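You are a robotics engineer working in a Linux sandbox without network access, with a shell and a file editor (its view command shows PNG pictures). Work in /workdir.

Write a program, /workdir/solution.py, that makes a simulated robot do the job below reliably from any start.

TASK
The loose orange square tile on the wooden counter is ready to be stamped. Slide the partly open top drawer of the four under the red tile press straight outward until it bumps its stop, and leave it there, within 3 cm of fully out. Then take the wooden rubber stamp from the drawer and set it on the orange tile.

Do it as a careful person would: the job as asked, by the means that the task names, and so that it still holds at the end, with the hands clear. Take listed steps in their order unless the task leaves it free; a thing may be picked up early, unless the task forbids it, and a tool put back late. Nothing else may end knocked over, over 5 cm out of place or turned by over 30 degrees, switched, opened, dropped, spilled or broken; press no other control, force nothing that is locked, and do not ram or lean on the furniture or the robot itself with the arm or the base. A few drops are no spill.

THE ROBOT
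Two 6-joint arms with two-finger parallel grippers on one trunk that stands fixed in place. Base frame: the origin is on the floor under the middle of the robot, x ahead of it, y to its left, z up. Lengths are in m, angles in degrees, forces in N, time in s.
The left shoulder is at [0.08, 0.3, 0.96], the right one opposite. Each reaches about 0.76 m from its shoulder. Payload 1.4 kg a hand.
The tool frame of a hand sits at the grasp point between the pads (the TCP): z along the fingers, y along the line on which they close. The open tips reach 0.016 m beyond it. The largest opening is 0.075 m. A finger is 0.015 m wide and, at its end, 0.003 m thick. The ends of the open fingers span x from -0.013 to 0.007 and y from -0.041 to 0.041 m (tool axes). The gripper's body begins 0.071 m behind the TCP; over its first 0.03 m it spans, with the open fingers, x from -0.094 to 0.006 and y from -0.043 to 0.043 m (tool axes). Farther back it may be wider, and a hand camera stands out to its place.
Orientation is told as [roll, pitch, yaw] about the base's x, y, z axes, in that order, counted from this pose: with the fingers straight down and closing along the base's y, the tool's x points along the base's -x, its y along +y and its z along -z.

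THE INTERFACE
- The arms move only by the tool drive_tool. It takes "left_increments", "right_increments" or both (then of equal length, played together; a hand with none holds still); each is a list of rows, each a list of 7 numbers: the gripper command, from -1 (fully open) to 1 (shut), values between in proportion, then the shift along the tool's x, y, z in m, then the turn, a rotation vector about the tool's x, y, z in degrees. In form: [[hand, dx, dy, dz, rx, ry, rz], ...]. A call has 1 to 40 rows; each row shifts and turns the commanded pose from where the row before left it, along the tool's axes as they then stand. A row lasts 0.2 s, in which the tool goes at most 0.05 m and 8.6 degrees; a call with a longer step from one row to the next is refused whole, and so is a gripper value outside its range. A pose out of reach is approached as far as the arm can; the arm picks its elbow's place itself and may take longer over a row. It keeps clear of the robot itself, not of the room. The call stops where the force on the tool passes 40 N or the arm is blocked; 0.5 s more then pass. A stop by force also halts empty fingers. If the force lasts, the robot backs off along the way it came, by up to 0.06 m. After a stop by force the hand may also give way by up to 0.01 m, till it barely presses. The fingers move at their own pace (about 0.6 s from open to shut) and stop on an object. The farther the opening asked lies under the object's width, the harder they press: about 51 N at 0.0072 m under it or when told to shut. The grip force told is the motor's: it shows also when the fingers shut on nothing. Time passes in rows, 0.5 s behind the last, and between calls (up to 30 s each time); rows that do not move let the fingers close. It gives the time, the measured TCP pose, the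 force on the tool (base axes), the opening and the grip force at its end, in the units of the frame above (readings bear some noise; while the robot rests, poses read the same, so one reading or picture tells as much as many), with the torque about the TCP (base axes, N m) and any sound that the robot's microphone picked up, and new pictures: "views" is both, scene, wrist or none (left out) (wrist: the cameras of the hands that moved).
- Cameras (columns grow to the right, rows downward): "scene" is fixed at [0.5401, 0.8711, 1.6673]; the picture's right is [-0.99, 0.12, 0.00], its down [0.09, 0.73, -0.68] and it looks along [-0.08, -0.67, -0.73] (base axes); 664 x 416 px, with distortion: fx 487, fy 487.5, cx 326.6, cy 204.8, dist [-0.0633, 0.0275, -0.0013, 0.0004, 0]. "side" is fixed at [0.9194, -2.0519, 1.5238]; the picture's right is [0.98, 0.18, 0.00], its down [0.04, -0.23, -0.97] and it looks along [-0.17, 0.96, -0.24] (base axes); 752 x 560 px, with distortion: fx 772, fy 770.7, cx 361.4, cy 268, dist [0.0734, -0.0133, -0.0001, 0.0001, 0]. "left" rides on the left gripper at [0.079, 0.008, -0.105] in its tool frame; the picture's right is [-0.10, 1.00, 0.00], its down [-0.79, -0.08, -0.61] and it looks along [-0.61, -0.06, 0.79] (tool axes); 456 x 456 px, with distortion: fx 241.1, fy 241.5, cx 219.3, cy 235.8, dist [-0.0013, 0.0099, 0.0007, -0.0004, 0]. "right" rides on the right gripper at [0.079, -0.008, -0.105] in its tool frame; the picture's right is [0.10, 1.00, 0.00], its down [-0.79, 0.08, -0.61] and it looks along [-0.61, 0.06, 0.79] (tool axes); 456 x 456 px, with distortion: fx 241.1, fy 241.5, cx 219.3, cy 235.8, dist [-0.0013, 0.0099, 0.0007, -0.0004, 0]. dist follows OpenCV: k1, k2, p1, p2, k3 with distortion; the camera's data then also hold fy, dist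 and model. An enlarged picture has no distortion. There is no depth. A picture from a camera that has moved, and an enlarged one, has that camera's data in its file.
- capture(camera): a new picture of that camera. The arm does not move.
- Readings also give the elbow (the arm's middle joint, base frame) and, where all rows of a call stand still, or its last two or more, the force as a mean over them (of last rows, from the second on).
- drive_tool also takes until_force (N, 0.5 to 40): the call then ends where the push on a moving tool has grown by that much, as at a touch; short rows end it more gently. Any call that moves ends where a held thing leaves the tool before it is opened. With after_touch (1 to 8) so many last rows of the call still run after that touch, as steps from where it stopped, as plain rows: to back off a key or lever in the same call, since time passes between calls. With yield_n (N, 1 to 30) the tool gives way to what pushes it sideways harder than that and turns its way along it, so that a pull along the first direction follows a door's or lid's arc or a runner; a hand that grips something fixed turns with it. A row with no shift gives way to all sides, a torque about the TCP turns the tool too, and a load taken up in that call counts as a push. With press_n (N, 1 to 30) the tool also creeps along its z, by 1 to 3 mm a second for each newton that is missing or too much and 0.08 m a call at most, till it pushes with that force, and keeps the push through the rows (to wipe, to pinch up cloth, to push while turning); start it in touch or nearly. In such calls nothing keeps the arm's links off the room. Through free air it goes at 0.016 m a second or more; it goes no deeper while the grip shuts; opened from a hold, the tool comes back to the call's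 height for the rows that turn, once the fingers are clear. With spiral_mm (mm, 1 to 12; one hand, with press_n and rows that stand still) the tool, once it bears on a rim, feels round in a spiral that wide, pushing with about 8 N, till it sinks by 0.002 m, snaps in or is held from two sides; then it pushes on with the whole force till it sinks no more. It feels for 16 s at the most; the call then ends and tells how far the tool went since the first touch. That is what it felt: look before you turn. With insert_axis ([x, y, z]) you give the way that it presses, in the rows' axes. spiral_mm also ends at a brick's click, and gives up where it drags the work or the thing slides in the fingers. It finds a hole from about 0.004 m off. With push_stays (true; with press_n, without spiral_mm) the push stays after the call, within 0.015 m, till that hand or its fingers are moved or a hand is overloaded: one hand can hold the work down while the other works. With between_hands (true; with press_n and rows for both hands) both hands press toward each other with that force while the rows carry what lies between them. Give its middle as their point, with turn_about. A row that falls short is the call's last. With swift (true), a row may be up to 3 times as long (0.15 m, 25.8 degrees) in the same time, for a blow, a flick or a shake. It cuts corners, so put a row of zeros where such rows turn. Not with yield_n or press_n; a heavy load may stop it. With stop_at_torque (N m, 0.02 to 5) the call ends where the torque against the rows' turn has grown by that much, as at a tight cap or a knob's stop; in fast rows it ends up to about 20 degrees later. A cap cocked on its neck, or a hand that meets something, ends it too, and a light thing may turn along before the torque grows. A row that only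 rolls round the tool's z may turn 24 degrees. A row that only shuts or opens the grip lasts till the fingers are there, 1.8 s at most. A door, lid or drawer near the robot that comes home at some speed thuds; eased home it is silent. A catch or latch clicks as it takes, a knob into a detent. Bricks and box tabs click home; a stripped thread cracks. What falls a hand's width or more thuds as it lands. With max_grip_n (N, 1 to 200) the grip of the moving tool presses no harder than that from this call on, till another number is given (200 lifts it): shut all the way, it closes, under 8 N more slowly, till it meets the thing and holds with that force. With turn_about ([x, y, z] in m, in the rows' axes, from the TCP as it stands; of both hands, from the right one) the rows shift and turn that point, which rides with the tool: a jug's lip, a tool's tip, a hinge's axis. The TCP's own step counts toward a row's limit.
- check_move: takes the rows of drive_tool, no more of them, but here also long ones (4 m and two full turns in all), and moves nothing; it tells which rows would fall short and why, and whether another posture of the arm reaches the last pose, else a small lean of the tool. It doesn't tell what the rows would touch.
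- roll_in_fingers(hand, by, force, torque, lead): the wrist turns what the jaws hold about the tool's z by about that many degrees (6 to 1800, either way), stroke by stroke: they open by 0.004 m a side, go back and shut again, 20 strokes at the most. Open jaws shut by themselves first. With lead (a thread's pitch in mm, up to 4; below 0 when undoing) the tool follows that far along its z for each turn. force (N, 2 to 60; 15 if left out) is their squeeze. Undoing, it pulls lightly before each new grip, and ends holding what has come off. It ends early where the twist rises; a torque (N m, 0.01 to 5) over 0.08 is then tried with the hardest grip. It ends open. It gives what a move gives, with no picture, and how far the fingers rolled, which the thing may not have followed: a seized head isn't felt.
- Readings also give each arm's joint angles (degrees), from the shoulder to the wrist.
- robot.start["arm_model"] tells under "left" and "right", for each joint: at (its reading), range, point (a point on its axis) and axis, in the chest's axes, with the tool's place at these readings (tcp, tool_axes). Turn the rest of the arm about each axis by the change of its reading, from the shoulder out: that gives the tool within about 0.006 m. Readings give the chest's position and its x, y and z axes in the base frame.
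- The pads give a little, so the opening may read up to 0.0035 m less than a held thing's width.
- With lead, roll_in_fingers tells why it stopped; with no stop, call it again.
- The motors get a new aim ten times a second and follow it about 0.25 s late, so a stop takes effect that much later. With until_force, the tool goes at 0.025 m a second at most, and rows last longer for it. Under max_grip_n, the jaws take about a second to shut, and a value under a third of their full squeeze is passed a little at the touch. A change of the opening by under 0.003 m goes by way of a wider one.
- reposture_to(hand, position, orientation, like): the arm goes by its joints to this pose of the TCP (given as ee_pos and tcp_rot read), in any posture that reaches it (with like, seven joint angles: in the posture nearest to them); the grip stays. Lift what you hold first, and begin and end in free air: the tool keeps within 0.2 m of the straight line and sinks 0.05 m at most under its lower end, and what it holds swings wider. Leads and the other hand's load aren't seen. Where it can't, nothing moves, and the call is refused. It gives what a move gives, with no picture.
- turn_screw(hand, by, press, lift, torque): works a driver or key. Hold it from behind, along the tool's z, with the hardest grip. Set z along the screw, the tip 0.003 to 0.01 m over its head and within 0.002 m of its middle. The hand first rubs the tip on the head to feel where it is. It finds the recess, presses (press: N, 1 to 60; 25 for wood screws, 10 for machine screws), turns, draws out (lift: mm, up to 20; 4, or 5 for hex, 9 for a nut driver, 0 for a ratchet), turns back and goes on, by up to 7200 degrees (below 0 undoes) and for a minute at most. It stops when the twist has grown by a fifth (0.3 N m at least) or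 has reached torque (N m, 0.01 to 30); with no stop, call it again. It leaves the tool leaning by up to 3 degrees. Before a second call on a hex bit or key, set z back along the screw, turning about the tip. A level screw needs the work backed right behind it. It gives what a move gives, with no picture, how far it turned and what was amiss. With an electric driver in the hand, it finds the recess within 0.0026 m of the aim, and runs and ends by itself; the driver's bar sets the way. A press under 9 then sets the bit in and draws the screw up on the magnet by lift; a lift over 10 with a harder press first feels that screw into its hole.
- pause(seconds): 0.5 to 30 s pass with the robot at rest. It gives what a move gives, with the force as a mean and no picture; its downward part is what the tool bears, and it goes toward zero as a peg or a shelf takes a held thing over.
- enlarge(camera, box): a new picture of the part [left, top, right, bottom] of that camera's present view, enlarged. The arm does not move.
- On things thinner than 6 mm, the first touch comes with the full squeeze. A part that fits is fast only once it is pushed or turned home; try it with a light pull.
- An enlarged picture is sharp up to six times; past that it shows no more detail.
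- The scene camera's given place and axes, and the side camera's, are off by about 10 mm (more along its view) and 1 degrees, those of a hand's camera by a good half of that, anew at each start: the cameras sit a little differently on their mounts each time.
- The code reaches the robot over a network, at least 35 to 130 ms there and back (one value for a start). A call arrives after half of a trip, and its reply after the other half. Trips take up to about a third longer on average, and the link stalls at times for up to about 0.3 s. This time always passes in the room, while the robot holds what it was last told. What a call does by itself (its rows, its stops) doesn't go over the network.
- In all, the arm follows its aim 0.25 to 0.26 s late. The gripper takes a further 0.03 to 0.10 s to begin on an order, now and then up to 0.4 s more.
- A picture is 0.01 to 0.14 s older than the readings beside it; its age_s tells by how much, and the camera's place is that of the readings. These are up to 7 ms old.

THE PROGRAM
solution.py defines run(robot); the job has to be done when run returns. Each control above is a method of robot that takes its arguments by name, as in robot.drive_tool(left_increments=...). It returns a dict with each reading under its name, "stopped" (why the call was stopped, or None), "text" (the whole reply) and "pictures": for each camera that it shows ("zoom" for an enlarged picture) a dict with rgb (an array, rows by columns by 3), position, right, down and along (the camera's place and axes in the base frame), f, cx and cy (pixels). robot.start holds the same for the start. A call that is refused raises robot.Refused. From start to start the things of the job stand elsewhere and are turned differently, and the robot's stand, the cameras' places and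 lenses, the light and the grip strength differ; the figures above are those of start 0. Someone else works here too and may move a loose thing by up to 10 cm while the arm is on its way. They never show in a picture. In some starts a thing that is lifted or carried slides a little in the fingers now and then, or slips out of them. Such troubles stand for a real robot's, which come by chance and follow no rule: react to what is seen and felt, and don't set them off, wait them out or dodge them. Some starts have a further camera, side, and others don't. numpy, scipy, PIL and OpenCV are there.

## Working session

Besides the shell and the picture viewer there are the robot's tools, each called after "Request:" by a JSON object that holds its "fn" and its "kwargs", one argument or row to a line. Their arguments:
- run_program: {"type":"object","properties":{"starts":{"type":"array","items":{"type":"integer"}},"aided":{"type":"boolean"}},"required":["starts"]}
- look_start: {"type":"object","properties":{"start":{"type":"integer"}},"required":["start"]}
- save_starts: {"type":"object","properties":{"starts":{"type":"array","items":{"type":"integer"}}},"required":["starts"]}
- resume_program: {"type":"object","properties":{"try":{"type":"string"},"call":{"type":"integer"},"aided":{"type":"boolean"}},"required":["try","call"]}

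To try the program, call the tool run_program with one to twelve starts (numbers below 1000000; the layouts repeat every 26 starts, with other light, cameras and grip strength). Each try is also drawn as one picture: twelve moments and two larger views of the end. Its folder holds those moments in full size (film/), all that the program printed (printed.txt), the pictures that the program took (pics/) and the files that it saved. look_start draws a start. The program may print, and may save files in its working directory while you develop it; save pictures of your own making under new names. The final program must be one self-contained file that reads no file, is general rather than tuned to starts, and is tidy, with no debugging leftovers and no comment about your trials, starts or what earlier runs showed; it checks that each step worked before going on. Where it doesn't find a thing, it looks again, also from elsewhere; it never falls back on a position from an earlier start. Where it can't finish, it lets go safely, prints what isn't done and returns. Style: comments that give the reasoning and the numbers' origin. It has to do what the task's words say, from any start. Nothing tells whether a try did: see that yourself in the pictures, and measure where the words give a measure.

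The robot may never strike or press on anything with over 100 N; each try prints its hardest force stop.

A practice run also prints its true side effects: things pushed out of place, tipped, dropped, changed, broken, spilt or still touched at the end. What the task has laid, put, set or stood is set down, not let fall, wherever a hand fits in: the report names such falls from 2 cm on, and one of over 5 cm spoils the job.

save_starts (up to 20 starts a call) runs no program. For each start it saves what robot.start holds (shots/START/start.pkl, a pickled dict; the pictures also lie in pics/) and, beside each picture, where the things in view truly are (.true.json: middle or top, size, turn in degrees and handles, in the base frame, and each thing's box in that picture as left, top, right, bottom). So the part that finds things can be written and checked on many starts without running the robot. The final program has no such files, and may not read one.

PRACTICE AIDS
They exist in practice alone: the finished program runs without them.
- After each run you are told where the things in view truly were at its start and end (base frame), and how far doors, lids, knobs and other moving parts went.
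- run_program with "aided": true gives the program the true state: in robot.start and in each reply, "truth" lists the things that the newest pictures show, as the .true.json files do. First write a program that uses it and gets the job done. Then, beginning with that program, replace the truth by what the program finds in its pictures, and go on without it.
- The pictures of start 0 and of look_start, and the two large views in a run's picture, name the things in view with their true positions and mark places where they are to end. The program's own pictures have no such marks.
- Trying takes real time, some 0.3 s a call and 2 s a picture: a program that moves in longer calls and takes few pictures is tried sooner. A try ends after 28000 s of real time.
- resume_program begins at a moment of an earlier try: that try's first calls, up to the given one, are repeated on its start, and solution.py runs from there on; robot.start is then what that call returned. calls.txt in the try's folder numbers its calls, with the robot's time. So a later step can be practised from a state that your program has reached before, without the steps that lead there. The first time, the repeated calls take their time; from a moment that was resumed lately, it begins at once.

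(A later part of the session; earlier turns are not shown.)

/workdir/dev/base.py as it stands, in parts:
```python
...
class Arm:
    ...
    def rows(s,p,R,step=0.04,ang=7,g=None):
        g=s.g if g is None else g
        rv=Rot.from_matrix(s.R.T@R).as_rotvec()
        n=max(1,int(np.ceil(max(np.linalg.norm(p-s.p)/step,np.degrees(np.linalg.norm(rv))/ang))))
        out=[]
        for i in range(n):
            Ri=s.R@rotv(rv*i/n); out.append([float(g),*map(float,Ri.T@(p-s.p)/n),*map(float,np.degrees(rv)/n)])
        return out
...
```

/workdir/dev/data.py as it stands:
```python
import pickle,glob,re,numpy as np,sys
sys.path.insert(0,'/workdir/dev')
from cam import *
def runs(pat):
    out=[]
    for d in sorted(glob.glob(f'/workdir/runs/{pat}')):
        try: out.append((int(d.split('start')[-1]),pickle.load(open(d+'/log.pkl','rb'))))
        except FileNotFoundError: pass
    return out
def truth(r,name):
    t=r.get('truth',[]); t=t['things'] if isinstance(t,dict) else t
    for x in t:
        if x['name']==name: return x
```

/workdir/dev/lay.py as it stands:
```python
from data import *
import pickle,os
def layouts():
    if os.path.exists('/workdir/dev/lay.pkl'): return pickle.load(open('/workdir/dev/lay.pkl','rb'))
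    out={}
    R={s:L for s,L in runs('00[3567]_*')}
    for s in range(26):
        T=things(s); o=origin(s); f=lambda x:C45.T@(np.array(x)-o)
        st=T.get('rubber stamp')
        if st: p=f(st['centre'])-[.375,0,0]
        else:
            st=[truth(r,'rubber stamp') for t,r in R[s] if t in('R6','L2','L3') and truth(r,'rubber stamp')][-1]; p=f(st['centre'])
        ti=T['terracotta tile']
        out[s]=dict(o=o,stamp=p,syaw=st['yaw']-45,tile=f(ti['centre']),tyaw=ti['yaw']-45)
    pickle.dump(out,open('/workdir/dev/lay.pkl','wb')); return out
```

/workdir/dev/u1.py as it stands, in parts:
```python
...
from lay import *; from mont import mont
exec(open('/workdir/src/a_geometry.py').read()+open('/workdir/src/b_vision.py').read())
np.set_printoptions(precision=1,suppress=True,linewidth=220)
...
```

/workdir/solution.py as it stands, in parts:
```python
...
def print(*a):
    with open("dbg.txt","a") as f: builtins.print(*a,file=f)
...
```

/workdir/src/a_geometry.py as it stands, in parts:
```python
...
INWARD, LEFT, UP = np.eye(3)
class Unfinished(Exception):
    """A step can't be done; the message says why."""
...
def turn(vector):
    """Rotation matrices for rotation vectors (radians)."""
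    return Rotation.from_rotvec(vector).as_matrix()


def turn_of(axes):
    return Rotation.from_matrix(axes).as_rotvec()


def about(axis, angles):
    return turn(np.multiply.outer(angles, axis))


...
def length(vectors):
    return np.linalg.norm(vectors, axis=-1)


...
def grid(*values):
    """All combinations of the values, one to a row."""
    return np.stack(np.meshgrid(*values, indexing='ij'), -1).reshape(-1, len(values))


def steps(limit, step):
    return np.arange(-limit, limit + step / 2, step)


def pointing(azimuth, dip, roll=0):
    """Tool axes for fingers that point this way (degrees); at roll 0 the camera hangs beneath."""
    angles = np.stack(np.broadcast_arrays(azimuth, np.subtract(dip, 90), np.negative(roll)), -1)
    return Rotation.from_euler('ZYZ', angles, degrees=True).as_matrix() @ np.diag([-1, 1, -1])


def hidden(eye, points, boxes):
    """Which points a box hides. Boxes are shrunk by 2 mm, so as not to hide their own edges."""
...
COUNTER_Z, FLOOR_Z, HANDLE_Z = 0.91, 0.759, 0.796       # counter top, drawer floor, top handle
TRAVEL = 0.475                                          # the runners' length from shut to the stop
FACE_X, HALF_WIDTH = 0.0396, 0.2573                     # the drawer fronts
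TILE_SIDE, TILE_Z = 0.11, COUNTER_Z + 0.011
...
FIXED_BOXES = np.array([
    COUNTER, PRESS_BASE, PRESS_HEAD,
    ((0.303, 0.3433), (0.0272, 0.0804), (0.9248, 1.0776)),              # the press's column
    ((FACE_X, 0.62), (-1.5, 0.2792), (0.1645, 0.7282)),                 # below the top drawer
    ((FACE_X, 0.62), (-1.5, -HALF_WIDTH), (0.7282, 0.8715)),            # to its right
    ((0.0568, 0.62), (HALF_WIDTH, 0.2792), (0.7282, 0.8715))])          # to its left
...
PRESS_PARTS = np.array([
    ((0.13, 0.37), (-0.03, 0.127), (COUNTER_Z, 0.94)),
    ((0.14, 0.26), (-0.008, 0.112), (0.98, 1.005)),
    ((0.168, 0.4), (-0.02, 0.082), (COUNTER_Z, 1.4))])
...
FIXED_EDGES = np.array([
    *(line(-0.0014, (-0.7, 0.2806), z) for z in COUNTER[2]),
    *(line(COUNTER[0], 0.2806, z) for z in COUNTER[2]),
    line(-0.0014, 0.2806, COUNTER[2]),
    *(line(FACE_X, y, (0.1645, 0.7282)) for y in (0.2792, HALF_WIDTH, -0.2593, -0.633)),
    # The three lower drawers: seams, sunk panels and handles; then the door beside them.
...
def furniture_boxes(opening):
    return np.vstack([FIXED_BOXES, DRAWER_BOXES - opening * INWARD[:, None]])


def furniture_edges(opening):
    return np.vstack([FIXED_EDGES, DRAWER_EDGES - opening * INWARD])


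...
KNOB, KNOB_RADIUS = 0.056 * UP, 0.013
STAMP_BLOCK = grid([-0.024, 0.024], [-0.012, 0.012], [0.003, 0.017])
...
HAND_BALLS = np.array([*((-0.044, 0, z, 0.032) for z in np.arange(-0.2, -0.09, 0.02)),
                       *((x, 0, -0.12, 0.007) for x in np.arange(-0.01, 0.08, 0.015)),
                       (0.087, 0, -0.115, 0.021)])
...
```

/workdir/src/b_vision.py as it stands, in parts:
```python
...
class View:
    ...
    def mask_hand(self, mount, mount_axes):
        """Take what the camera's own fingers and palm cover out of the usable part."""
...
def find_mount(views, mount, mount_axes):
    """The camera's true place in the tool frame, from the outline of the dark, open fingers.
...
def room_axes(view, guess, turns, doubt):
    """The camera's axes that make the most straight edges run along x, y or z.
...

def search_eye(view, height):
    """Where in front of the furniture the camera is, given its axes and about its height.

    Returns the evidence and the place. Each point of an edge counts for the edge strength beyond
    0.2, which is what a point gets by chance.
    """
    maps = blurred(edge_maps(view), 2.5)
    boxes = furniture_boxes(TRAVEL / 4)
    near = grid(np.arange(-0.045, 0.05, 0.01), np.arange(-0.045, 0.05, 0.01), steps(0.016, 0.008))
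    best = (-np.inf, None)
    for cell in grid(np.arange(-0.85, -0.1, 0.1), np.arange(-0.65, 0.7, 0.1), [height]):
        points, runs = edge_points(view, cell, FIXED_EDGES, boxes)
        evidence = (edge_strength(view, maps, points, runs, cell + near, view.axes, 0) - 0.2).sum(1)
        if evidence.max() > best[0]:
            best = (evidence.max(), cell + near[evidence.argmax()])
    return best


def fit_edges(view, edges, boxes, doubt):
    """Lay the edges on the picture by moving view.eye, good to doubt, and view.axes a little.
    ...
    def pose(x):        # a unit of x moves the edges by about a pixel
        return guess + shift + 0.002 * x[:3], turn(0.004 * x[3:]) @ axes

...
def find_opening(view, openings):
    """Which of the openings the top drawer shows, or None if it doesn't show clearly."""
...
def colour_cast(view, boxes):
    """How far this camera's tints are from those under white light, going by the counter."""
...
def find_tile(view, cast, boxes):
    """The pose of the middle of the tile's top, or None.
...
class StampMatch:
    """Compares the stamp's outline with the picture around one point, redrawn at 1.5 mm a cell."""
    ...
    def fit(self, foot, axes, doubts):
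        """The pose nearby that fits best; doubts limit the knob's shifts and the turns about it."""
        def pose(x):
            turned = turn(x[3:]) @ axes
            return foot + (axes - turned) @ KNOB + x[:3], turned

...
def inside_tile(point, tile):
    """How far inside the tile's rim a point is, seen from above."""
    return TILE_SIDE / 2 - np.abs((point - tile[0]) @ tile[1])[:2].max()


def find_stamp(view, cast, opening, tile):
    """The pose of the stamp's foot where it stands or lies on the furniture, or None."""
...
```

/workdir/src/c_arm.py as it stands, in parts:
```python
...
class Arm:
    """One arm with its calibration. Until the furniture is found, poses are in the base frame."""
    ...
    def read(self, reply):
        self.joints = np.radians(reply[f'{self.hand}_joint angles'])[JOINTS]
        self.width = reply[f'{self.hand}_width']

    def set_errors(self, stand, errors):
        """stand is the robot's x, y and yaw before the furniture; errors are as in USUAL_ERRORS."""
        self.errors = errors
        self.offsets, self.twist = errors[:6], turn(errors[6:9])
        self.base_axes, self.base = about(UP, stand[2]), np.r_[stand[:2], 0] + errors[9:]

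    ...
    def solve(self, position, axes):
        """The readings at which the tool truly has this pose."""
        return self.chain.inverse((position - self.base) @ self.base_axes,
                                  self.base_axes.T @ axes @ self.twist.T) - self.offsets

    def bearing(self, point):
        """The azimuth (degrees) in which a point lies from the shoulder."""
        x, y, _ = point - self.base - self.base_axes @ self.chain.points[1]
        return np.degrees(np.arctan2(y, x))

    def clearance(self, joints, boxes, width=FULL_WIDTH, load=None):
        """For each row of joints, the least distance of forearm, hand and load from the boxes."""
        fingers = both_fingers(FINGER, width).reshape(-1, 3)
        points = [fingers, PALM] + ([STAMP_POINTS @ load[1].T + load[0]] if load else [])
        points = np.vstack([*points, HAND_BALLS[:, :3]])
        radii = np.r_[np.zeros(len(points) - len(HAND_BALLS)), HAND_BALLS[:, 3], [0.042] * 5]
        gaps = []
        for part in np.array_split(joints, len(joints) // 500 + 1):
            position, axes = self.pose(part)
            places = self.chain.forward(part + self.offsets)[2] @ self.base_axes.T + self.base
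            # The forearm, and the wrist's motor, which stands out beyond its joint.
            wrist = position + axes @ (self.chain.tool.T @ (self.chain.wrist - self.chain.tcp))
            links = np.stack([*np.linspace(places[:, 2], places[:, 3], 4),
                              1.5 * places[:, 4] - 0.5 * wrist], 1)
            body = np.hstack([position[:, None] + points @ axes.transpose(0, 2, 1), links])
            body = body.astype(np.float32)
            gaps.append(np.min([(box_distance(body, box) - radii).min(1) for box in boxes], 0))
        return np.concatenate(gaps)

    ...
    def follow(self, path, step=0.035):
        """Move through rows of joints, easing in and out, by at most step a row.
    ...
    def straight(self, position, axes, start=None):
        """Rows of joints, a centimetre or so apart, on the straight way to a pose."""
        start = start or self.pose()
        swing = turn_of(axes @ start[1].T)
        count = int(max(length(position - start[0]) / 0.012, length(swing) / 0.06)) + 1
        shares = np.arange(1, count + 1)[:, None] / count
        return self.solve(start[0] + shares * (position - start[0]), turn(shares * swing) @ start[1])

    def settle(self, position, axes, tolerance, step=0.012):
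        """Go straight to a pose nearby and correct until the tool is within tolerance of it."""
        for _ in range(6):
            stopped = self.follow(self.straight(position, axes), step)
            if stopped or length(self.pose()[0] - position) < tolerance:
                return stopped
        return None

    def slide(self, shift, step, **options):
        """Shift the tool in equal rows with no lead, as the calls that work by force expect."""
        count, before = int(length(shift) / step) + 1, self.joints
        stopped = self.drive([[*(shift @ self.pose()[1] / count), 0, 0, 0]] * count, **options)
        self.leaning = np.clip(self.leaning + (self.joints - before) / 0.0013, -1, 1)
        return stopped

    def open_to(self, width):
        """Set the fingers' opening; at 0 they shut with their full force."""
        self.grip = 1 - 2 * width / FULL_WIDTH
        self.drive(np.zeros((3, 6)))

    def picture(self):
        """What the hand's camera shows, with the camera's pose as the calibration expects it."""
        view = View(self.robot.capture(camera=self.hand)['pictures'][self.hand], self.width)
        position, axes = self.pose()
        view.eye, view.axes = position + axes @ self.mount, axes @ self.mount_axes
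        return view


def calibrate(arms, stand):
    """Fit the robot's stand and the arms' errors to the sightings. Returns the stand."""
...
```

```bash
cd /workdir; python - <<'E'
s=open('src/b_vision.py').read()
s=s.replace('''def search_eye(view, height):
    """Where in front of the furniture the camera is, given its axes and about its height.

    Returns the evidence and the place.''','''def search_eye(view, cells):
    """The camera's place, given its axes, in one of the 0.1 m wide cells with these middles.

    Returns the evidence and the place.''')
s=s.replace('''    for cell in grid(np.arange(-0.85, -0.1, 0.1), np.arange(-0.65, 0.7, 0.1), [height]):''','''    for cell in cells:''')
s=s.replace("best = (-np.inf, None)\n    for cell","best = (-np.inf, cells[0])\n    for cell")
open('src/b_vision.py','w').write(s)
s=open('src/c_arm.py').read()
s=s.replace('''        radii = np.r_[np.zeros(len(points) - len(HAND_BALLS)), HAND_BALLS[:, 3], [0.042] * 5]
''','''        radii = np.r_[np.zeros(len(points) - len(HAND_BALLS)), HAND_BALLS[:, 3], [0.042] * 5]
        radii[:len(fingers)][fingers[:, 2] > -0.005] = -0.007      # the tips have to get close
''')
open('src/c_arm.py','w').write(s)
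E
cat > src/d_plan.py <<'E'

# ---------------------------------------------------------------------------------------- planning

PINCH = np.array([-0.003, 0, 0.004])    # the middle of the pads, in the tool frame
KNOB_WIDTH = 0.05       # fingers this far apart pass the knob by 12 mm and stay slim
BAR_WIDTH = 0.056       # and this far apart they pass the handle, but not the one below
STAND_OFF = 0.06        # a grip is approached, and left, along the fingers over this distance
HOVER = 0.03            # the stamp is carried this high over the tile


def obstacles(opening, tile):
    boxes = [*furniture_boxes(opening), *PRESS_PARTS]
    if tile:
        half = TILE_SIDE / 2 * np.abs(tile[1][0]).sum()
        boxes.append([*(tile[0][:2, None] + [-half, half]), (COUNTER_Z, TILE_Z)])
    return np.array(boxes)


def between(*stops):
    """Rows of joints at most 3 degrees apart through these rows."""
    return np.vstack([np.linspace(a, b, int(np.abs(b - a).max() / 0.05) + 2)
                      for a, b in zip(stops, stops[1:])])


def plan_route(arm, goal, boxes):
    """A clear way in the joints to goal: direct if that will do, else by one or two stops."""
    def gaps(path):
        return arm.clearance(path, boxes, arm.width, arm.load)

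    needed = min(0.025, gaps(np.array([arm.joints, goal])).min() - 0.003)
    position, axes = arm.pose()
    back = arm.solve(position - 0.05 * axes[:, 2] + 0.03 * UP, axes)
    chance = np.random.default_rng(0)
    detours = (arm.joints + goal) / 2 + chance.normal(0, 0.3, (300, 6)) * chance.random((300, 1))
    detours = detours[(arm.chain.margin(detours) > 2)]
    detours = detours[gaps(detours) > 0.04]
    detours = detours[np.argsort(length(detours - arm.joints) + length(detours - goal))][:40]
    for stops in [[], [back], *([*first, stop] for stop in detours for first in ([], [back]))]:
        path = np.clip(between(arm.joints, *stops, goal), arm.chain.low, arm.chain.high)
        if gaps(path).min() > needed:
            return path
    return None


def viewpoints(arm, target, boxes):
    """Rows of joints from which the camera sees target, the best first, each well apart."""
    azimuth, dip, distance = grid(steps(75, 15), np.arange(35, 86, 10), [0.24, 0.3, 0.36, 0.44]).T
    axes = pointing(arm.bearing(target) + azimuth, dip)
    # The part of the picture that the fingers leave free is centred 15 degrees off the tool's z.
    sight = axes @ [-np.sin(np.radians(15)), 0, np.cos(np.radians(15))]
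    eyes = target - distance[:, None] * sight
    joints = arm.solve(eyes - axes @ arm.mount, axes)
    usable = (arm.chain.margin(joints) > 4) & ~hidden(target + 0.01 * UP, eyes, boxes)
    usable[usable] = arm.clearance(joints[usable], boxes, arm.width, arm.load) > 0.04
    cost = np.abs(azimuth) / 30 + np.abs(dip - 65) / 15 + np.abs(distance - 0.3) / 0.06
    while usable.any():
        best = np.where(usable, cost, np.inf).argmin()
        yield joints[best]
        usable &= length(eyes - eyes[best]) > 0.13


def plan_pull(arm, opening, boxes):
    """The tool's axes and the place along the bar that keep the whole pull well in reach.

    The fingers close across the bar. Returns them with the bar's y, or None.
    """
    dip, skew, roll, y = grid(np.arange(15, 41, 5), steps(20, 10), [90, -90], steps(0.04, 0.02)).T
    axes = pointing(0, dip, roll) @ about(LEFT, np.radians(skew))
    stroke = np.linspace(opening - 0.01, TRAVEL + 0.02, 6)[:, None, None]
    bar = np.c_[0 * y, y, 0 * y + HANDLE_Z] - stroke * INWARD
    joints = arm.solve((bar - axes @ PINCH).reshape(-1, 3), np.tile(axes, (len(stroke), 1, 1)))
    joints = joints.reshape(len(stroke), -1, 6)
    margin = arm.chain.margin(joints).min(0)
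    margin[np.abs(np.diff(joints, axis=0)).max((0, 2)) > 1.5] = -1      # a joint would wrap round
    usable = (margin > 3) & (arm.clearance(joints[1], boxes[:len(FIXED_BOXES)], BAR_WIDTH) > 0.02)
    if not usable.any():
        return None
    merit = np.minimum(margin, 20) - 0.2 * np.abs(skew) - 0.1 * np.abs(dip - 25) - 50 * np.abs(y)
    best = np.where(usable, merit, -np.inf).argmax()
    return axes[best], y[best]


def knob_grip(stamp, axes):
    """Where the tool, with these axes, holds the stamp by the widest part of its knob."""
    return stamp[0] + stamp[1] @ KNOB - axes @ PINCH


def lifted(position, axes):
    """The stamp leaves the way the hand came, which is known to be clear, and a little higher."""
    return position - 0.03 * axes[:, 2] + 0.008 * UP, axes


def holding(load, foot, stamp_axes):
    """The tool's pose that gives the held stamp this pose."""
    axes = stamp_axes @ load[1].T
    return foot - axes @ load[0], axes


def plan_set_down(arm, start, load, spot, boxes):
    """The turns of the upright stamp with which it can be set on spot and left, the best first."""
    stamp_axes = about(UP, np.radians(np.arange(0, 360, 5)))
    position, axes = holding(load, spot, stamp_axes)
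    joints = [arm.solve(position + shift, axes)
              for shift in (0, HOVER * UP, -STAND_OFF * axes[..., 2])]
    margin = np.min([arm.chain.margin(one) for one in joints], 0)
    usable = np.flatnonzero(margin > 2)
    if not len(usable):
        return []
    gap = np.min([arm.clearance(one[usable], boxes, KNOB_WIDTH) for one in joints], 0)
    merit = 500 * np.minimum(gap, 0.03) + np.minimum(margin[usable], 10)
    merit -= 4 * length(joints[1][usable] - start)
    order = np.argsort(-merit)
    return list(stamp_axes[usable[order][gap[order] > 0.01]])


def plan_carry(arm, start, load, spot, boxes):
    """A way from the joints start to just over spot. Returns it with the stamp's axes, or None.

    The stamp comes out from under the counter first, then rises, and crosses the counter low. So
    it is never far over the drawer or the counter, and never over the floor.
    """
    position, axes = arm.pose(start)
    foot, stamp_axes = position + axes @ load[0], axes @ load[1]
    needed = min(0.012, arm.clearance(start[None], boxes, 2 * KNOB_RADIUS, load)[0] - 0.003)
    for goal_axes in plan_set_down(arm, start, load, spot, boxes)[:6]:
        hover = holding(load, spot + HOVER * UP, goal_axes)
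        swing = turn_of(goal_axes @ stamp_axes.T)
        for out, share, extra in grid([0.07, 0.11, 0.15], [0.6, 0.2, 1], [0, 0.03]):
            rising = foot[2] < spot[2] - 0.05
            front = np.r_[min(foot[0], -out) if rising else foot[0], foot[1:]]
            above = np.r_[front[:2], max(spot[2] + HOVER, foot[2]) + extra]
            if rising:
                above[1] += share * (np.clip(spot[1], -0.16, 0.16) - foot[1])
            stops = [holding(load, front, stamp_axes),
                     holding(load, above, turn(share * swing) @ stamp_axes), hover]
            stops = np.clip([arm.solve(*stop) for stop in stops],
                            arm.chain.low + 0.02, arm.chain.high - 0.02)
            path = between(start, *stops)
            # The stamp is never tipped by more than it has to be to stand it up.
            tilt = np.arccos(np.clip((arm.pose(path)[1] @ load[1])[:, 2, 2], -1, 1))
            if (tilt.max() < tilt[0] + 0.4
                    and arm.clearance(path, boxes, 2 * KNOB_RADIUS, load).min() > needed):
                return path, goal_axes
    return None


def knob_grips(arm, stamp, boxes):
    """Tool axes with which the knob can be approached and gripped, the best first.

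    The gripper's body stands out 94 mm on one side and the camera 100 mm on the other. Under the
    counter's edge that often leaves only grips with the camera on top and the fingers closing on
    a slant, so all directions are tried.
    """
    grips = pointing(*grid(np.arange(0, 360, 5), np.arange(20, 86, 5), np.arange(0, 360, 7.5)).T)
    slant = np.degrees(np.arcsin(np.abs(grips[:, 2, 1])))
    axes, slant = stamp[1] @ grips[slant < 35], slant[slant < 35]
    position = knob_grip(stamp, axes)
    joints = [arm.solve(position - back * axes[..., 2], axes) for back in (0, STAND_OFF)]
    margin = np.min([arm.chain.margin(one) for one in joints], 0)
    usable = np.flatnonzero((margin > 2) & (length(joints[0] - joints[1]) < 1.5))
    if not len(usable):
        return []
    gap = np.min([arm.clearance(one[usable], boxes, KNOB_WIDTH) for one in joints], 0)
    # A millimetre of room, up to 22, is worth as much as 2.5 degrees less slant.
    merit = 1000 * np.minimum(gap, 0.022) + 0.5 * np.minimum(margin[usable], 10) - 0.4 * slant[usable]
    order = np.argsort(-merit)
    return axes[usable[order][gap[order] > 0.006]]


def plan_grip(arm, stamp, spot, boxes):
    """The best tool axes on the knob from which the stamp can be stood on spot, or None."""
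    for axes in knob_grips(arm, stamp, boxes)[:150]:
        position = knob_grip(stamp, axes)
        load = (stamp[0] - position) @ axes, axes.T @ stamp[1]
        if plan_carry(arm, arm.solve(*lifted(position, axes)), load, spot, boxes):
            return axes
    return None

E
cat > src/e_job.py <<'E'

# ----------------------------------------------------------------------------------------- the job

CLEAR_FIT = 0.33        # edges that lie right have a mean strength of 0.45 or more, others 0.2
SMALL_TURNS = turn(grid(*[steps(0.04, 0.01)] * 3))
LARGE_TURNS = turn(grid(*[steps(0.16, 0.027)] * 3))      # an uncalibrated hand can be 7 degrees off


class Job:
    def __init__(self, robot):
        self.left, self.right = self.arms = Arm(robot, 'left'), Arm(robot, 'right')
        self.stand = None           # the robot's x, y and yaw, once the furniture is found
        self.opening = TRAVEL / 4   # a partly open drawer, until it is measured
        self.bumped = False
        self.tile = self.stamp = None

    @property
    def boxes(self):
        return obstacles(self.opening, self.tile)

    # ------------------------------------------------------------------------------------ looking

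    def note(self, arm, view):
        """Add the hand's pose, as this view shows it, to the calibration."""
        axes = view.axes @ arm.mount_axes.T
        arm.sightings.append((arm.joints, view.eye - axes @ arm.mount, axes))
        self.stand = calibrate(self.arms, self.stand)

    def look(self, arm, measure=False):
        """Take a picture and find the camera's pose in it; with measure, the drawer's opening too.

        A picture with too few edges in it keeps the pose that the calibration expects.
        """
        view = arm.picture()
        view.mask_hand(arm.mount, arm.mount_axes)
        expected = view.eye, view.axes
        if arm.sightings:
            view.axes = room_axes(view, view.axes, SMALL_TURNS, 0.015)
        else:
            view.axes = room_axes(view, view.axes, LARGE_TURNS, 0.06)
            view.eye = search_eye(view, [view.eye])[1]
        view.opening = None
        if measure and fit_edges(view, FIXED_EDGES, furniture_boxes(self.opening), 0.006) > CLEAR_FIT:
            view.opening = find_opening(view, np.arange(0, TRAVEL + 0.03, 0.002))
            self.opening = self.opening if view.opening is None else view.opening
        boxes = furniture_boxes(self.opening)
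        if fit_edges(view, furniture_edges(self.opening), boxes, 0.006) > CLEAR_FIT:
            self.note(arm, view)
        else:
            view.eye, view.axes = expected
        if arm.cast is None:
            arm.cast = colour_cast(view, boxes)
        view.cast = np.zeros(2) if arm.cast is None else arm.cast
        return view

    def go(self, arm, goal):
        """Move by a clear way to the joints goal. Returns whether the arm got there."""
        path = plan_route(arm, goal, self.boxes)
        return path is not None and not arm.follow(path)

    def views_of(self, arm, targets, rounds=3, **options):
        """Pictures of each target in turn, each round from elsewhere."""
        places = [viewpoints(arm, np.array(target), self.boxes) for target in targets]
        for _ in range(rounds):
            for place in places:
                goal = next(place, None)
                if goal is not None and self.go(arm, goal):
                    yield self.look(arm, **options)

    def find_furniture(self):
        """Raise both hands and look ahead, then further to either side, till the drawers show."""
        for arm in self.arms:
            position, axes = arm.pose()
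            # Straight up and a little back: the hands start level with the counter.
            arm.follow(arm.straight(position + [-0.03, 0, 0.12], axes))
        for side in (0, 25, -25, -50):
            # The left camera looks down on a counter; the right one, lower, across at its front.
            self.left.follow(self.left.solve(np.array([0.42, 0.3, 1.1]), pointing(side - 5, 52)))
            self.right.follow(self.right.solve(np.array([0.42, -0.2, 1]), pointing(side + 35, 48)))
            for arm in self.arms:
                arm.mount = find_mount([arm.first_view, arm.picture()], arm.mount, arm.mount_axes)
            if any(self.recognise(arm) for arm in (self.right, self.left)):
                return
        raise Unfinished('the drawers under the press were not found')

    def recognise(self, arm):
        """Search this hand's picture for the furniture, wherever it stands and however turned."""
        view = arm.picture()
        view.mask_hand(arm.mount, arm.mount_axes)
        eye, axes = view.eye, view.axes
        tilts = turn(grid(steps(0.135, 0.027), steps(0.135, 0.027), [0]))
        turns = about(UP, steps(np.pi / 4, 0.027))[:, None] @ tilts
        upright = room_axes(view, axes, turns.reshape(-1, 3, 3), np.inf)
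        # Edges fix the turn only up to quarter turns; the camera faces the front in two of them.
        cells = grid(np.arange(-0.85, -0.1, 0.1), np.arange(-0.65, 0.7, 0.1), [eye[2]])
        found = []
        for view.axes in about(UP, np.arange(4) * np.pi / 2) @ upright:
            if view.axes[0, 2] > 0:
                found.append((*search_eye(view, cells), view.axes))
        _, view.eye, view.axes = max(found, key=lambda one: one[0])
        if fit_edges(view, FIXED_EDGES, furniture_boxes(self.opening), 0.006) < CLEAR_FIT:
            return False
        yaw = turn_of(view.axes @ axes.T)[2]
        self.stand = np.r_[(view.eye - about(UP, yaw) @ eye)[:2], yaw]
        self.note(arm, view)
        return True

    def measure_drawer(self):
        """Measure the opening with the right camera, from where it is or else from elsewhere."""
        if self.look(self.right, measure=True).opening is None:
            front = [(FACE_X - self.opening, 0, HANDLE_Z + 0.08)]
            if all(view.opening is None for view in self.views_of(self.right, front, measure=True)):
                raise Unfinished('the top drawer was not found')

    def spot_tile(self, view):
        tile = find_tile(view, view.cast, furniture_boxes(self.opening))
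        self.tile = tile or self.tile
        return tile is not None

    def spot_stamp(self, view):
        stamp = find_stamp(view, view.cast, self.opening, self.tile)
        self.stamp = stamp or self.stamp
        return stamp is not None

    def seek_tile(self):
        """Look where the tile was last seen, then along the counter."""
        targets = [self.tile[0]] if self.tile else []
        targets += [(0.12, y, TILE_Z) for y in (0.18, -0.05)] + [(0.3, 0.2, TILE_Z)]
        if not any(self.spot_tile(view) for view in self.views_of(self.left, targets)):
            raise Unfinished('the orange tile was not found')

    def seek_stamp(self):
        """Look where the stamp was last seen, then all over the drawer and on the counter."""
        targets = [self.stamp[0] + 0.02 * UP] if self.stamp else []
        targets += [(x, y, FLOOR_Z + 0.02) for x in (-0.06, -0.25) for y in (0.1, -0.1)]
        targets += [(0.1, y, TILE_Z) for y in (0.2, -0.05)]
        for view in self.views_of(self.left, targets):
            self.spot_tile(view)
            if self.spot_stamp(view):
                return
        raise Unfinished('the stamp was not found')

    # --------------------------------------------------------------------------------- the drawer

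    def open_drawer(self):
        for _ in range(4):
            if self.grip_handle():
                self.pull()
            self.leave_handle()
            self.measure_drawer()
            if self.bumped and self.opening > TRAVEL - 0.015:
                return
        raise Unfinished('the drawer did not come out to its stop')

    def grip_handle(self):
        arm = self.right
        plan = plan_pull(arm, self.opening, self.boxes)
        if plan is None:
            raise Unfinished("the drawer's handle is out of reach")
        axes, y = plan

        def short_of_bar(distance):
            return [-self.opening, y, HANDLE_Z] - axes @ (PINCH + distance * UP)

        arm.open_to(BAR_WIDTH)
        if not self.go(arm, arm.solve(short_of_bar(0.13), axes)):
            return False
        self.look(arm, measure=True)
        if arm.settle(short_of_bar(STAND_OFF), axes, 0.01, 0.025):
            return False
        self.look(arm)
        if arm.settle(short_of_bar(0.02), axes, 0.006) or arm.settle(short_of_bar(0), axes, 0.003):
            return False
        arm.open_to(0)
        return 0.007 < arm.width < 0.018        # the bar is 12 mm thick

    def pull(self):
        """Pull briskly, giving way sideways, to 25 mm short of the stop; then creep up to it."""
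        arm = self.right
        start = arm.pose()[0][0] + self.opening
        if TRAVEL - self.opening > 0.03:
            arm.slide((self.opening + 0.025 - TRAVEL) * INWARD, 0.015, yield_n=8)
        for _ in range(4):
            self.opening = start - arm.pose()[0][0]
            if self.opening < TRAVEL - 0.06 or arm.width < 0.007:
                return
            # 15 N is more than the runners and the joints' friction take.
            stopped = arm.slide(-0.04 * INWARD, 0.002, until_force=15)
            self.opening = start - arm.pose()[0][0]
            if stopped and arm.width > 0.007 and self.opening > TRAVEL - 0.01:
                self.bumped = True
                return

    def leave_handle(self):
        """Let go, back off and rest the right hand by its shoulder, looking into the drawer."""
        arm = self.right
        arm.open_to(BAR_WIDTH)
        position, axes = arm.pose()
        clear = position - 0.045 * axes[:, 2]
        arm.follow(np.vstack([arm.straight(clear, axes),
                              arm.straight(clear + 0.12 * UP, axes, (clear, axes))]), 0.025)
        arm.grip = -1.0
        rest = arm.base + arm.base_axes @ (arm.chain.points[1] + [0.28, -0.03, 0.12])
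        x, y, _ = -self.opening / 3 * INWARD - rest
        if not self.go(arm, arm.solve(rest, pointing(np.degrees(np.arctan2(y, x)) - 15, 55))):
            raise Unfinished('the right hand could not leave the drawer')

    # ---------------------------------------------------------------------------------- the stamp

    def stamp_is_set(self):
        """Standing, with its whole foot on the tile."""
        foot, axes = self.stamp
        return (axes[2, 2] > 0.9 and abs(foot[2] - TILE_Z) < 0.015
                and min(inside_tile(foot + axes @ corner, self.tile) for corner in STAMP_BLOCK) > 0)

    def move_stamp(self):
        self.spot_stamp(self.look(self.right))
        if self.tile is None:
            self.seek_tile()
        for _ in range(8):
            self.seek_stamp()
            if self.stamp_is_set():
                return
            if self.pick_up():
                self.set_down()
            self.leave_stamp()
        raise Unfinished('the stamp could not be set on the tile')

    def pick_up(self):
        """Close in on the knob with a look at each stage: the stamp may have been moved."""
        arm = self.left
        arm.open_to(KNOB_WIDTH)
        for _ in range(4):
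            planned = self.stamp
            axes = plan_grip(arm, planned, self.tile[0], self.boxes)
            if axes is None:
                raise Unfinished('the stamp is out of reach')
            if not self.go(arm, arm.solve(knob_grip(planned, axes) - STAND_OFF * axes[:, 2], axes)):
                return False
            for distance in (0.03, 0):
                if not self.spot_stamp(self.look(arm)):
                    return False
                if length(knob_grip(self.stamp, axes) - knob_grip(planned, axes)) > 0.012:
                    break
                target = knob_grip(self.stamp, axes) - distance * axes[:, 2]
                if arm.settle(target, axes, 0.002 + distance / 15):
                    return False
            else:
                return self.take_knob()
        return False

    def take_knob(self):
        arm = self.left
        position, axes = arm.pose()
        arm.open_to(0)
        if not 0.015 < arm.width < 0.034:
            return False
        arm.load = (self.stamp[0] - position) @ axes, axes.T @ self.stamp[1]
        arm.follow(arm.straight(*lifted(position, axes)), 0.01)
        return self.check_load()

    def check_load(self):
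        """Whether the stamp is still held; if so, measure how it sits in the fingers."""
        arm = self.left
        position, axes = arm.pose()
        self.stamp = position + axes @ arm.load[0], axes @ arm.load[1]
        if arm.width < 0.008:
            arm.load = None
            return False
        view = self.look(arm)
        self.spot_tile(view)
        position, axes = arm.pose()
        foot, stamp_axes = position + axes @ arm.load[0], axes @ arm.load[1]
        knob = foot + stamp_axes @ KNOB
        match = StampMatch(view, view.cast, knob - stamp_axes @ KNOB / 2,
                           furniture_boxes(self.opening), foot[2] - 0.02)
        # It slides along the pads, and swings about the line on which they close.
        swung = about(axes[:, 1], np.radians([0, -25, 25])) @ stamp_axes
        overlap, seen = max((match.fit(knob - one @ KNOB, one, [0.006] * 3 + [0.3] * 3)
                             for one in swung), key=lambda one: one[0])
        if overlap > 0.6:
            self.stamp = seen
            arm.load = (seen[0] - position) @ axes, axes.T @ seen[1]
        return True

    def set_down(self):
        """Carry the stamp over the tile, look again at both, and lower it till it stands."""
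        arm = self.left
        for _ in range(5):
            plan = plan_carry(arm, arm.joints, arm.load, self.tile[0], self.boxes)
            if plan is None:
                raise Unfinished('there is no way to the tile with the stamp')
            arm.follow(plan[0], 0.025)
            if not self.check_load():
                return
            foot, axes = self.stamp
            if length(foot - self.tile[0] - HOVER * UP) < 0.02 and axes[2, 2] > np.cos(0.1):
                break
        self.lower(self.tile[0])

    def lower(self, spot):
        """Stand the held stamp on spot, which is just below it."""
        arm = self.left
        stamp_axes = arm.pose()[1] @ arm.load[1]
        position, axes = holding(arm.load, spot, turn(np.cross(stamp_axes[:, 2], UP)) @ stamp_axes)
        arm.settle(position + 0.022 * UP, axes, 0.004)
        arm.follow(arm.straight(position + 0.01 * UP, axes), 0.006)
        # Friction can pass for a touch, so only a hand that gets no lower has touched.
        for _ in range(5):
            height = arm.pose()[0][2]
            arm.slide(-max(height - position[2] + 0.004, 0.005) * UP, 0.002, until_force=10)
            if arm.width < 0.008 or arm.pose()[0][2] > height - 0.0015:
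                break
        self.stamp = spot, stamp_axes

    def leave_stamp(self):
        """Open the left hand and draw it back along the fingers."""
        arm = self.left
        arm.load = None
        arm.open_to(KNOB_WIDTH)
        position, axes = arm.pose()
        arm.follow(arm.straight(position - STAND_OFF * axes[:, 2], axes), 0.012)
        arm.grip = -1.0

    def run(self):
        self.find_furniture()
        self.measure_drawer()
        self.spot_tile(self.look(self.left))
        self.open_drawer()
        self.move_stamp()


def run(robot):
    job = Job(robot)
    try:
        job.run()
        print('The drawer is out at its stop and the stamp stands on the tile.')
    except (Unfinished, robot.Refused) as trouble:
        print(f'Not done: {trouble}.')
E
cat > dev/tail.py <<'E'


# ---- development hooks
import pickle as _pk, time as _tm, functools as _ft, traceback as _tb
np.set_printoptions(precision=3,suppress=True,linewidth=220)
_LOG=[]; _T=[0.]; _depth=[0]; _TRUE={}
def _dbg(*a):
    with open('dbg.txt','a') as f: print('%5.1f'%_T[0],' '*_depth[0],*a,file=f)
class _Rob:
    def __init__(s,r): s.r=r; s.start=r.start; s.Refused=r.Refused; s.n=0; s.see(r.start)
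    def see(s,r):
        t=r.get('truth',[]); t=t['things'] if isinstance(t,dict) else t
        for x in t: _TRUE[x['name']]=x
        if 'o' not in _TRUE and 'top counter drawer' in _TRUE:
            d=_TRUE['top counter drawer']; _TRUE['o']=np.array([*(np.array(d['handles'][0][:2])+d['now']*2**-.5),0])
    def __getattr__(s,k):
        def f(**kw):
            r=getattr(s.r,k)(**kw); s.n+=1; _T[0]=r.get('time_s',_T[0]); s.see(r); s.last=r if k!='capture' else getattr(s,'last',None)
            if r.get('stopped'): _dbg('STOP call',s.n,r['stopped'][:150],[r[h+'_force'] for h in('left','right') if h+'_increments' in kw])
            if 'sound' in r['text'] or 'heard' in r['text']: _dbg('SOUND',[l for l in r['text'].split('\n') if 'sound' in l or 'heard' in l])
            return r
        return f
_C45=about(UP,np.pi/4)
def _true(name):
    x=_TRUE.get(name)
    return '' if x is None or 'o' not in _TRUE else 'TRUE %s yaw %s tilt %s'%((np.array(x['centre'])-_TRUE['o'])@_C45,x['yaw']-45,x['tilt'])
def _ang(R):
    az=np.degrees(np.arctan2(R[1,2],R[0,2])); dip=np.degrees(-np.arcsin(R[2,2])); r=np.degrees(turn_of(pointing(az,dip).T@R)[2]); return 'az %.0f dip %.0f roll %.0f slant %.0f'%(az,dip,r,np.degrees(np.arcsin(R[2,1])))
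def _st(p): return None if p is None else 'mid %s tilt %.0f yaw %.0f'%(p[0]+p[1][:,2]*.0355,np.degrees(np.arccos(min(1,p[1][2,2]))),np.degrees(np.arctan2(p[1][1,0],p[1][0,0])))
def _wrap(owner,name,say,before=False):
    f=owner[name] if isinstance(owner,dict) else getattr(owner,name)
    def g(*a,**k):
        if before: _dbg('>',name); _depth[0]+=1
        t=_tm.process_time()
        try: r=f(*a,**k)
        finally: _depth[0]-=before
        s=say(r,*a,**k); t=_tm.process_time()-t
        if s is not None: _dbg(name,s,'(%.1fs)'%t if t>1 else '')
        return r
    owner.__setitem__(name,g) if isinstance(owner,dict) else setattr(owner,name,g)
_G=globals(); _S={}
_wrap(_G,'fit_edges',lambda r,*a,**k:_S.__setitem__('fit',r))
_wrap(StampMatch,'fit',lambda r,*a,**k:_S.__setitem__('ov',max(_S.get('ov',0),r[0])))
_pic=Arm.picture
def _picture(s):
    v=_pic(s); v.exp=(v.eye,v.axes); v.call=s.robot.n; return v
Arm.picture=_picture
def _look(v,job,arm,**k):
    _LOG.append(dict(call=v.call,hand=arm.hand,view={a:b for a,b in vars(v).items()},opening=job.opening,tile=job.tile,stamp=job.stamp,load=arm.load,pose=arm.pose(),true=dict(_TRUE),mount=(arm.mount,arm.mount_axes)))
    return '%s #%d fit %.2f d %s mm %.1f deg op %s'%(arm.hand[0],v.call,_S['fit'],((v.eye-v.exp[0])*1000).round().astype(int),np.degrees(length(turn_of(v.axes@v.exp[1].T))),'%.3f'%v.opening if v.opening is not None else '')
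_wrap(Job,'look',_look)
_wrap(Job,'recognise',lambda r,j,a:'%s %s fit %.2f'%(r,j.stand,_S['fit']))
_wrap(Job,'spot_stamp',lambda r,j,v:'%s ov %.2f %s %s'%(r,_S.pop('ov',0),_st(j.stamp) if r else '',_true('rubber stamp')))
_wrap(Job,'spot_tile',lambda r,j,v:'%s %s'%(j.tile[0],_true('terracotta tile')) if r else 'no')
_wrap(Job,'check_load',lambda r,j:'%s w %.4f ov %.2f %s %s'%(r,j.left.width,_S.pop('ov',0),_st(j.stamp),_true('rubber stamp')))
_wrap(Job,'go',lambda r,j,a,g:None if r else 'FAILED')
_wrap(_G,'plan_pull',lambda r,*a:r and '%s y %.2f'%(_ang(r[0]),r[1]))
_wrap(_G,'plan_grip',lambda r,a,s,sp,b,**k:'None' if r is None else '%s gap %.3f q %s'%(_ang(r),a.clearance(a.solve(knob_grip(s,r),r)[None],b,KNOB_WIDTH)[0],np.degrees(a.solve(knob_grip(s,r),r)).round()))
_wrap(Arm,'settle',lambda r,a,p,R,*x:'%s err %s mm %.1f deg'%(a.hand[0],((a.pose()[0]-p)*1000).round(1),np.degrees(length(turn_of(a.pose()[1]@R.T)))))
_wrap(Arm,'slide',lambda r,a,s,*x,**k:'%s %s -> %s F %s'%(a.hand[0],s,a.pose()[0],a.robot.last[a.hand+'_force']))
_wrap(Arm,'open_to',lambda r,a,w:'%s %.4f at %s %s'%(a.hand[0],a.width,a.pose()[0],_ang(a.pose()[1])) if w==0 else None)
for _n in ('find_furniture','grip_handle','pull','leave_handle','seek_stamp','seek_tile','pick_up','set_down','lower','leave_stamp'):
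    _wrap(Job,_n,lambda r,*a,**k:None,True)
_run=run
def run(robot):
    try: _run(_Rob(robot))
    except Exception: _dbg(_tb.format_exc()); raise
    finally: _pk.dump(_LOG,open('log.pkl','wb'))
E
cat > build.sh <<'E'
#!/bin/sh
# ./build.sh [dev]
cd /workdir; cat src/a_geometry.py src/b_vision.py src/c_arm.py src/d_plan.py src/e_job.py > solution.py
[ "$1" = dev ] && cat dev/tail.py >> solution.py
python -m py_compile solution.py
E
chmod +x build.sh; ./build.sh dev
cat > dev/u5.py <<'E'
import sys,time; sys.path.insert(0,'/workdir/dev')
from lay import layouts,start
exec(open('/workdir/solution.py').read().split('# ---- development hooks')[0])
np.set_printoptions(precision=3,suppress=True,linewidth=220)
def ang(R):
    az=np.degrees(np.arctan2(R[1,2],R[0,2])); dip=np.degrees(-np.arcsin(R[2,2])); r=np.degrees(turn_of(pointing(az,dip).T@R)[2]); return '%4.0f %2.0f %4.0f sl %3.0f'%(az,dip,r,np.degrees(np.arcsin(R[2,1])))
class Rob: start=start(0)
LY=layouts()
def setup(s):
    l=LY[s]; stand=np.r_[(-about(UP,-np.pi/4)@l['o'])[:2],-np.pi/4]; A=[Arm(Rob,h) for h in('left','right')]
    for a in A: a.set_errors(stand,np.zeros(12))
    return A,(np.r_[l['stamp'][:2],FLOOR_Z],about(UP,np.radians(l['syaw']))),(np.r_[l['tile'][:2],TILE_Z],about(UP,np.radians(l['tyaw'])))
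if __name__=='__main__':
  for s in LY:
    (L,R),stamp,tile=setup(s); t=time.time(); B=obstacles(.475,tile)
    pl=plan_pull(R,.1,obstacles(.1,tile)); ax=plan_grip(L,stamp,tile[0],B); txt='%2d pull %s %5.2f'%(s,ang(pl[0]),pl[1])
    if ax is not None:
        p=knob_grip(stamp,ax); q=L.solve(p,ax); load=(stamp[0]-p)@ax,ax.T@stamp[1]; path,g=plan_carry(L,L.solve(*lifted(p,ax)),load,tile[0],B); P=holding(load,tile[0],g)
        txt+=' | grip %s gap %2.0f mg %2.0f rank %d | place %s gap %2.0f mg %2.0f path %d'%(ang(ax),1000*L.clearance(q[None],B,KNOB_WIDTH)[0],L.chain.margin(q),np.abs(knob_grips(L,stamp,B)-ax).sum((1,2)).argmin(),ang(P[1]),1000*L.clearance(L.solve(*P)[None],B,KNOB_WIDTH)[0],L.chain.margin(L.solve(*P)),len(path))
    print(txt,'%.1fs'%(time.time()-t))
E
python dev/u5.py
```

```text
 0 pull   12 29   96 sl  60  0.00 | grip  -11 30  -22 sl -19 gap 22 mg  8 rank 0 | place   20 30  -22 sl -19 gap 33 mg 36 path 35 0.6s
 1 pull   12 29   96 sl  60  0.00 | grip    2 35    0 sl   0 gap 29 mg 30 rank 0 | place   20 35    0 sl   0 gap 46 mg 34 path 29 1.2s
 2 pull    0 25   90 sl  65  0.00 | grip  -16 45  165 sl  11 gap 20 mg  3 rank 0 | place    0 45  165 sl  11 gap 44 mg 15 path 23 0.6s
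 3 pull    0 25   90 sl  65  0.04 | grip  -16 40    0 sl   0 gap 43 mg 11 rank 0 | place  -30 40   -0 sl   0 gap 49 mg 25 path 32 0.8s
 4 pull    0 25   90 sl  65  0.00 | grip  -31 45  142 sl  25 gap 15 mg  6 rank 0 | place   -5 45  142 sl  25 gap 37 mg 16 path 27 0.4s
 5 pull   12 29   96 sl  60  0.00 | grip  -15 35   -0 sl   0 gap 30 mg 42 rank 0 | place    0 35    0 sl   0 gap 41 mg 43 path 29 1.1s
 6 pull   12 29   96 sl  60  0.00 | grip  -52 45   -0 sl   0 gap 25 mg 34 rank 0 | place  -20 45    0 sl   0 gap 49 mg 51 path 25 0.7s
 7 pull   12 29   96 sl  60  0.00 | grip   -5 50   -0 sl   0 gap 29 mg 52 rank 3 | place  -25 50   -0 sl   0 gap 49 mg 27 path 28 2.3s
 8 pull    0 25   90 sl  65  0.00 | grip  -35 45  142 sl  25 gap 19 mg  3 rank 0 | place   -5 45  142 sl  25 gap 37 mg  9 path 29 0.4s
 9 pull    0 25   90 sl  65  0.00 | grip  -37 45    0 sl   0 gap 47 mg 53 rank 0 | place  -25 45   -0 sl   0 gap 49 mg 39 path 25 1.1s
10 pull    0 25   90 sl  65  0.00 | grip    4 45   -0 sl   0 gap 26 mg 23 rank 0 | place  -15 45    0 sl   0 gap 49 mg 31 path 25 1.4s
11 pull   12 29   96 sl  60  0.00 1.5s
12 pull    0 25   90 sl  65  0.00 | grip   -1 45    0 sl   0 gap 35 mg 16 rank 0 | place  -50 45   -0 sl   0 gap 49 mg 22 path 28 1.1s
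13 pull    0 25   90 sl  65  0.00 | grip    2 40  180 sl   0 gap 26 mg  8 rank 0 | place   15 40  180 sl   0 gap 27 mg  8 path 28 0.9s
14 pull    0 25   90 sl  65 -0.02 | grip    6 50    0 sl   0 gap 23 mg 14 rank 0 | place  -35 50    0 sl   0 gap 49 mg 23 path 29 1.2s
15 pull  -23 28   79 sl  60  0.02 | grip   -3 30    0 sl   0 gap 10 mg 19 rank 15 | place  -30 30    0 sl   0 gap 31 mg 24 path 26 0.7s
16 pull   12 29   96 sl  60  0.00 | grip  -49 35   -0 sl  -0 gap 30 mg 68 rank 0 | place  -20 35   -0 sl  -0 gap 41 mg 62 path 30 0.9s
17 pull    0 25   90 sl  65 -0.02 | grip    3 45  173 sl   5 gap 30 mg  8 rank 0 | place   20 45  173 sl   5 gap 40 mg 12 path 30 0.8s
18 pull    0 25   90 sl  65 -0.02 | grip  -57 45    0 sl   0 gap 23 mg 51 rank 0 | place  -35 45    0 sl   0 gap 49 mg 50 path 21 0.8s
19 pull    0 25   90 sl  65  0.00 | grip    4 40 -180 sl   0 gap 26 mg 18 rank 6 | place   20 40 -180 sl   0 gap 35 mg 10 path 34 1.5s
20 pull   12 29   96 sl  60  0.00 | grip   19 40  180 sl   0 gap 23 mg 25 rank 0 | place   15 40  180 sl   0 gap 35 mg  7 path 24 1.8s
21 pull    0 25   90 sl  65  0.04 1.3s
22 pull    0 25   90 sl  65  0.00 | grip   -3 35   -0 sl  -0 gap 24 mg 13 rank 0 | place  -30 35    0 sl  -0 gap 50 mg 25 path 20 0.9s
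23 pull    0 25   90 sl  65  0.00 | grip    4 50  180 sl   0 gap 29 mg 14 rank 0 | place   10 50  180 sl   0 gap 49 mg  7 path 32 1.4s
24 pull    0 25   90 sl  65  0.00 | grip   -8 40  180 sl   0 gap 26 mg  6 rank 0 | place    5 40  180 sl   0 gap 30 mg  6 path 21 0.9s
25 pull  -23 28   79 sl  60  0.02 | grip  -48 25  -38 sl -33 gap 21 mg 12 rank 0 | place  -15 25  -38 sl -33 gap 38 mg 58 path 23 0.3s
```

```bash
cd /workdir; python - <<'E'
s=open('src/d_plan.py').read()
old=s[s.index("def plan_grip(arm, stamp, spot, boxes):"):]
new='''def plan_grip(arm, stamp, spot, boxes):
    """The best tool axes on the knob from which the stamp can be stood on spot, or None."""
    tried = set()
    for axes in knob_grips(arm, stamp, boxes):
        position = knob_grip(stamp, axes)
        load = (stamp[0] - position) @ axes, axes.T @ stamp[1]
        # Grips that differ only by a turn about the knob are all set down the same way.
        kind = tuple(np.round(load[1][:, 2], 2))
        if kind not in tried:
            tried.add(kind)
            if plan_carry(arm, arm.solve(*lifted(position, axes)), load, spot, boxes):
                return axes
    return None

'''
open('src/d_plan.py','w').write(s.replace(old,new))
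E
./build.sh dev; python dev/u5.py | grep -E "^(11|21|15| 7|19)"
```

```text
 7 pull   12 29   96 sl  60  0.00 | grip   -5 50   -0 sl   0 gap 29 mg 52 rank 3 | place  -25 50   -0 sl   0 gap 49 mg 27 path 28 2.4s
11 pull   12 29   96 sl  60  0.00 | grip   24 40   -0 sl  -0 gap 15 mg 20 rank 864 | place  -10 40   -0 sl  -0 gap 49 mg 26 path 34 2.8s
15 pull  -23 28   79 sl  60  0.02 | grip   -3 30    0 sl   0 gap 10 mg 19 rank 15 | place  -30 30    0 sl   0 gap 31 mg 24 path 26 0.7s
19 pull    0 25   90 sl  65  0.00 | grip    4 40 -180 sl   0 gap 26 mg 18 rank 6 | place   20 40 -180 sl   0 gap 35 mg 10 path 34 1.4s
21 pull    0 25   90 sl  65  0.04 | grip   17 40    0 sl   0 gap 17 mg 27 rank 543 | place  -25 40    0 sl   0 gap 49 mg 26 path 35 2.2s
```

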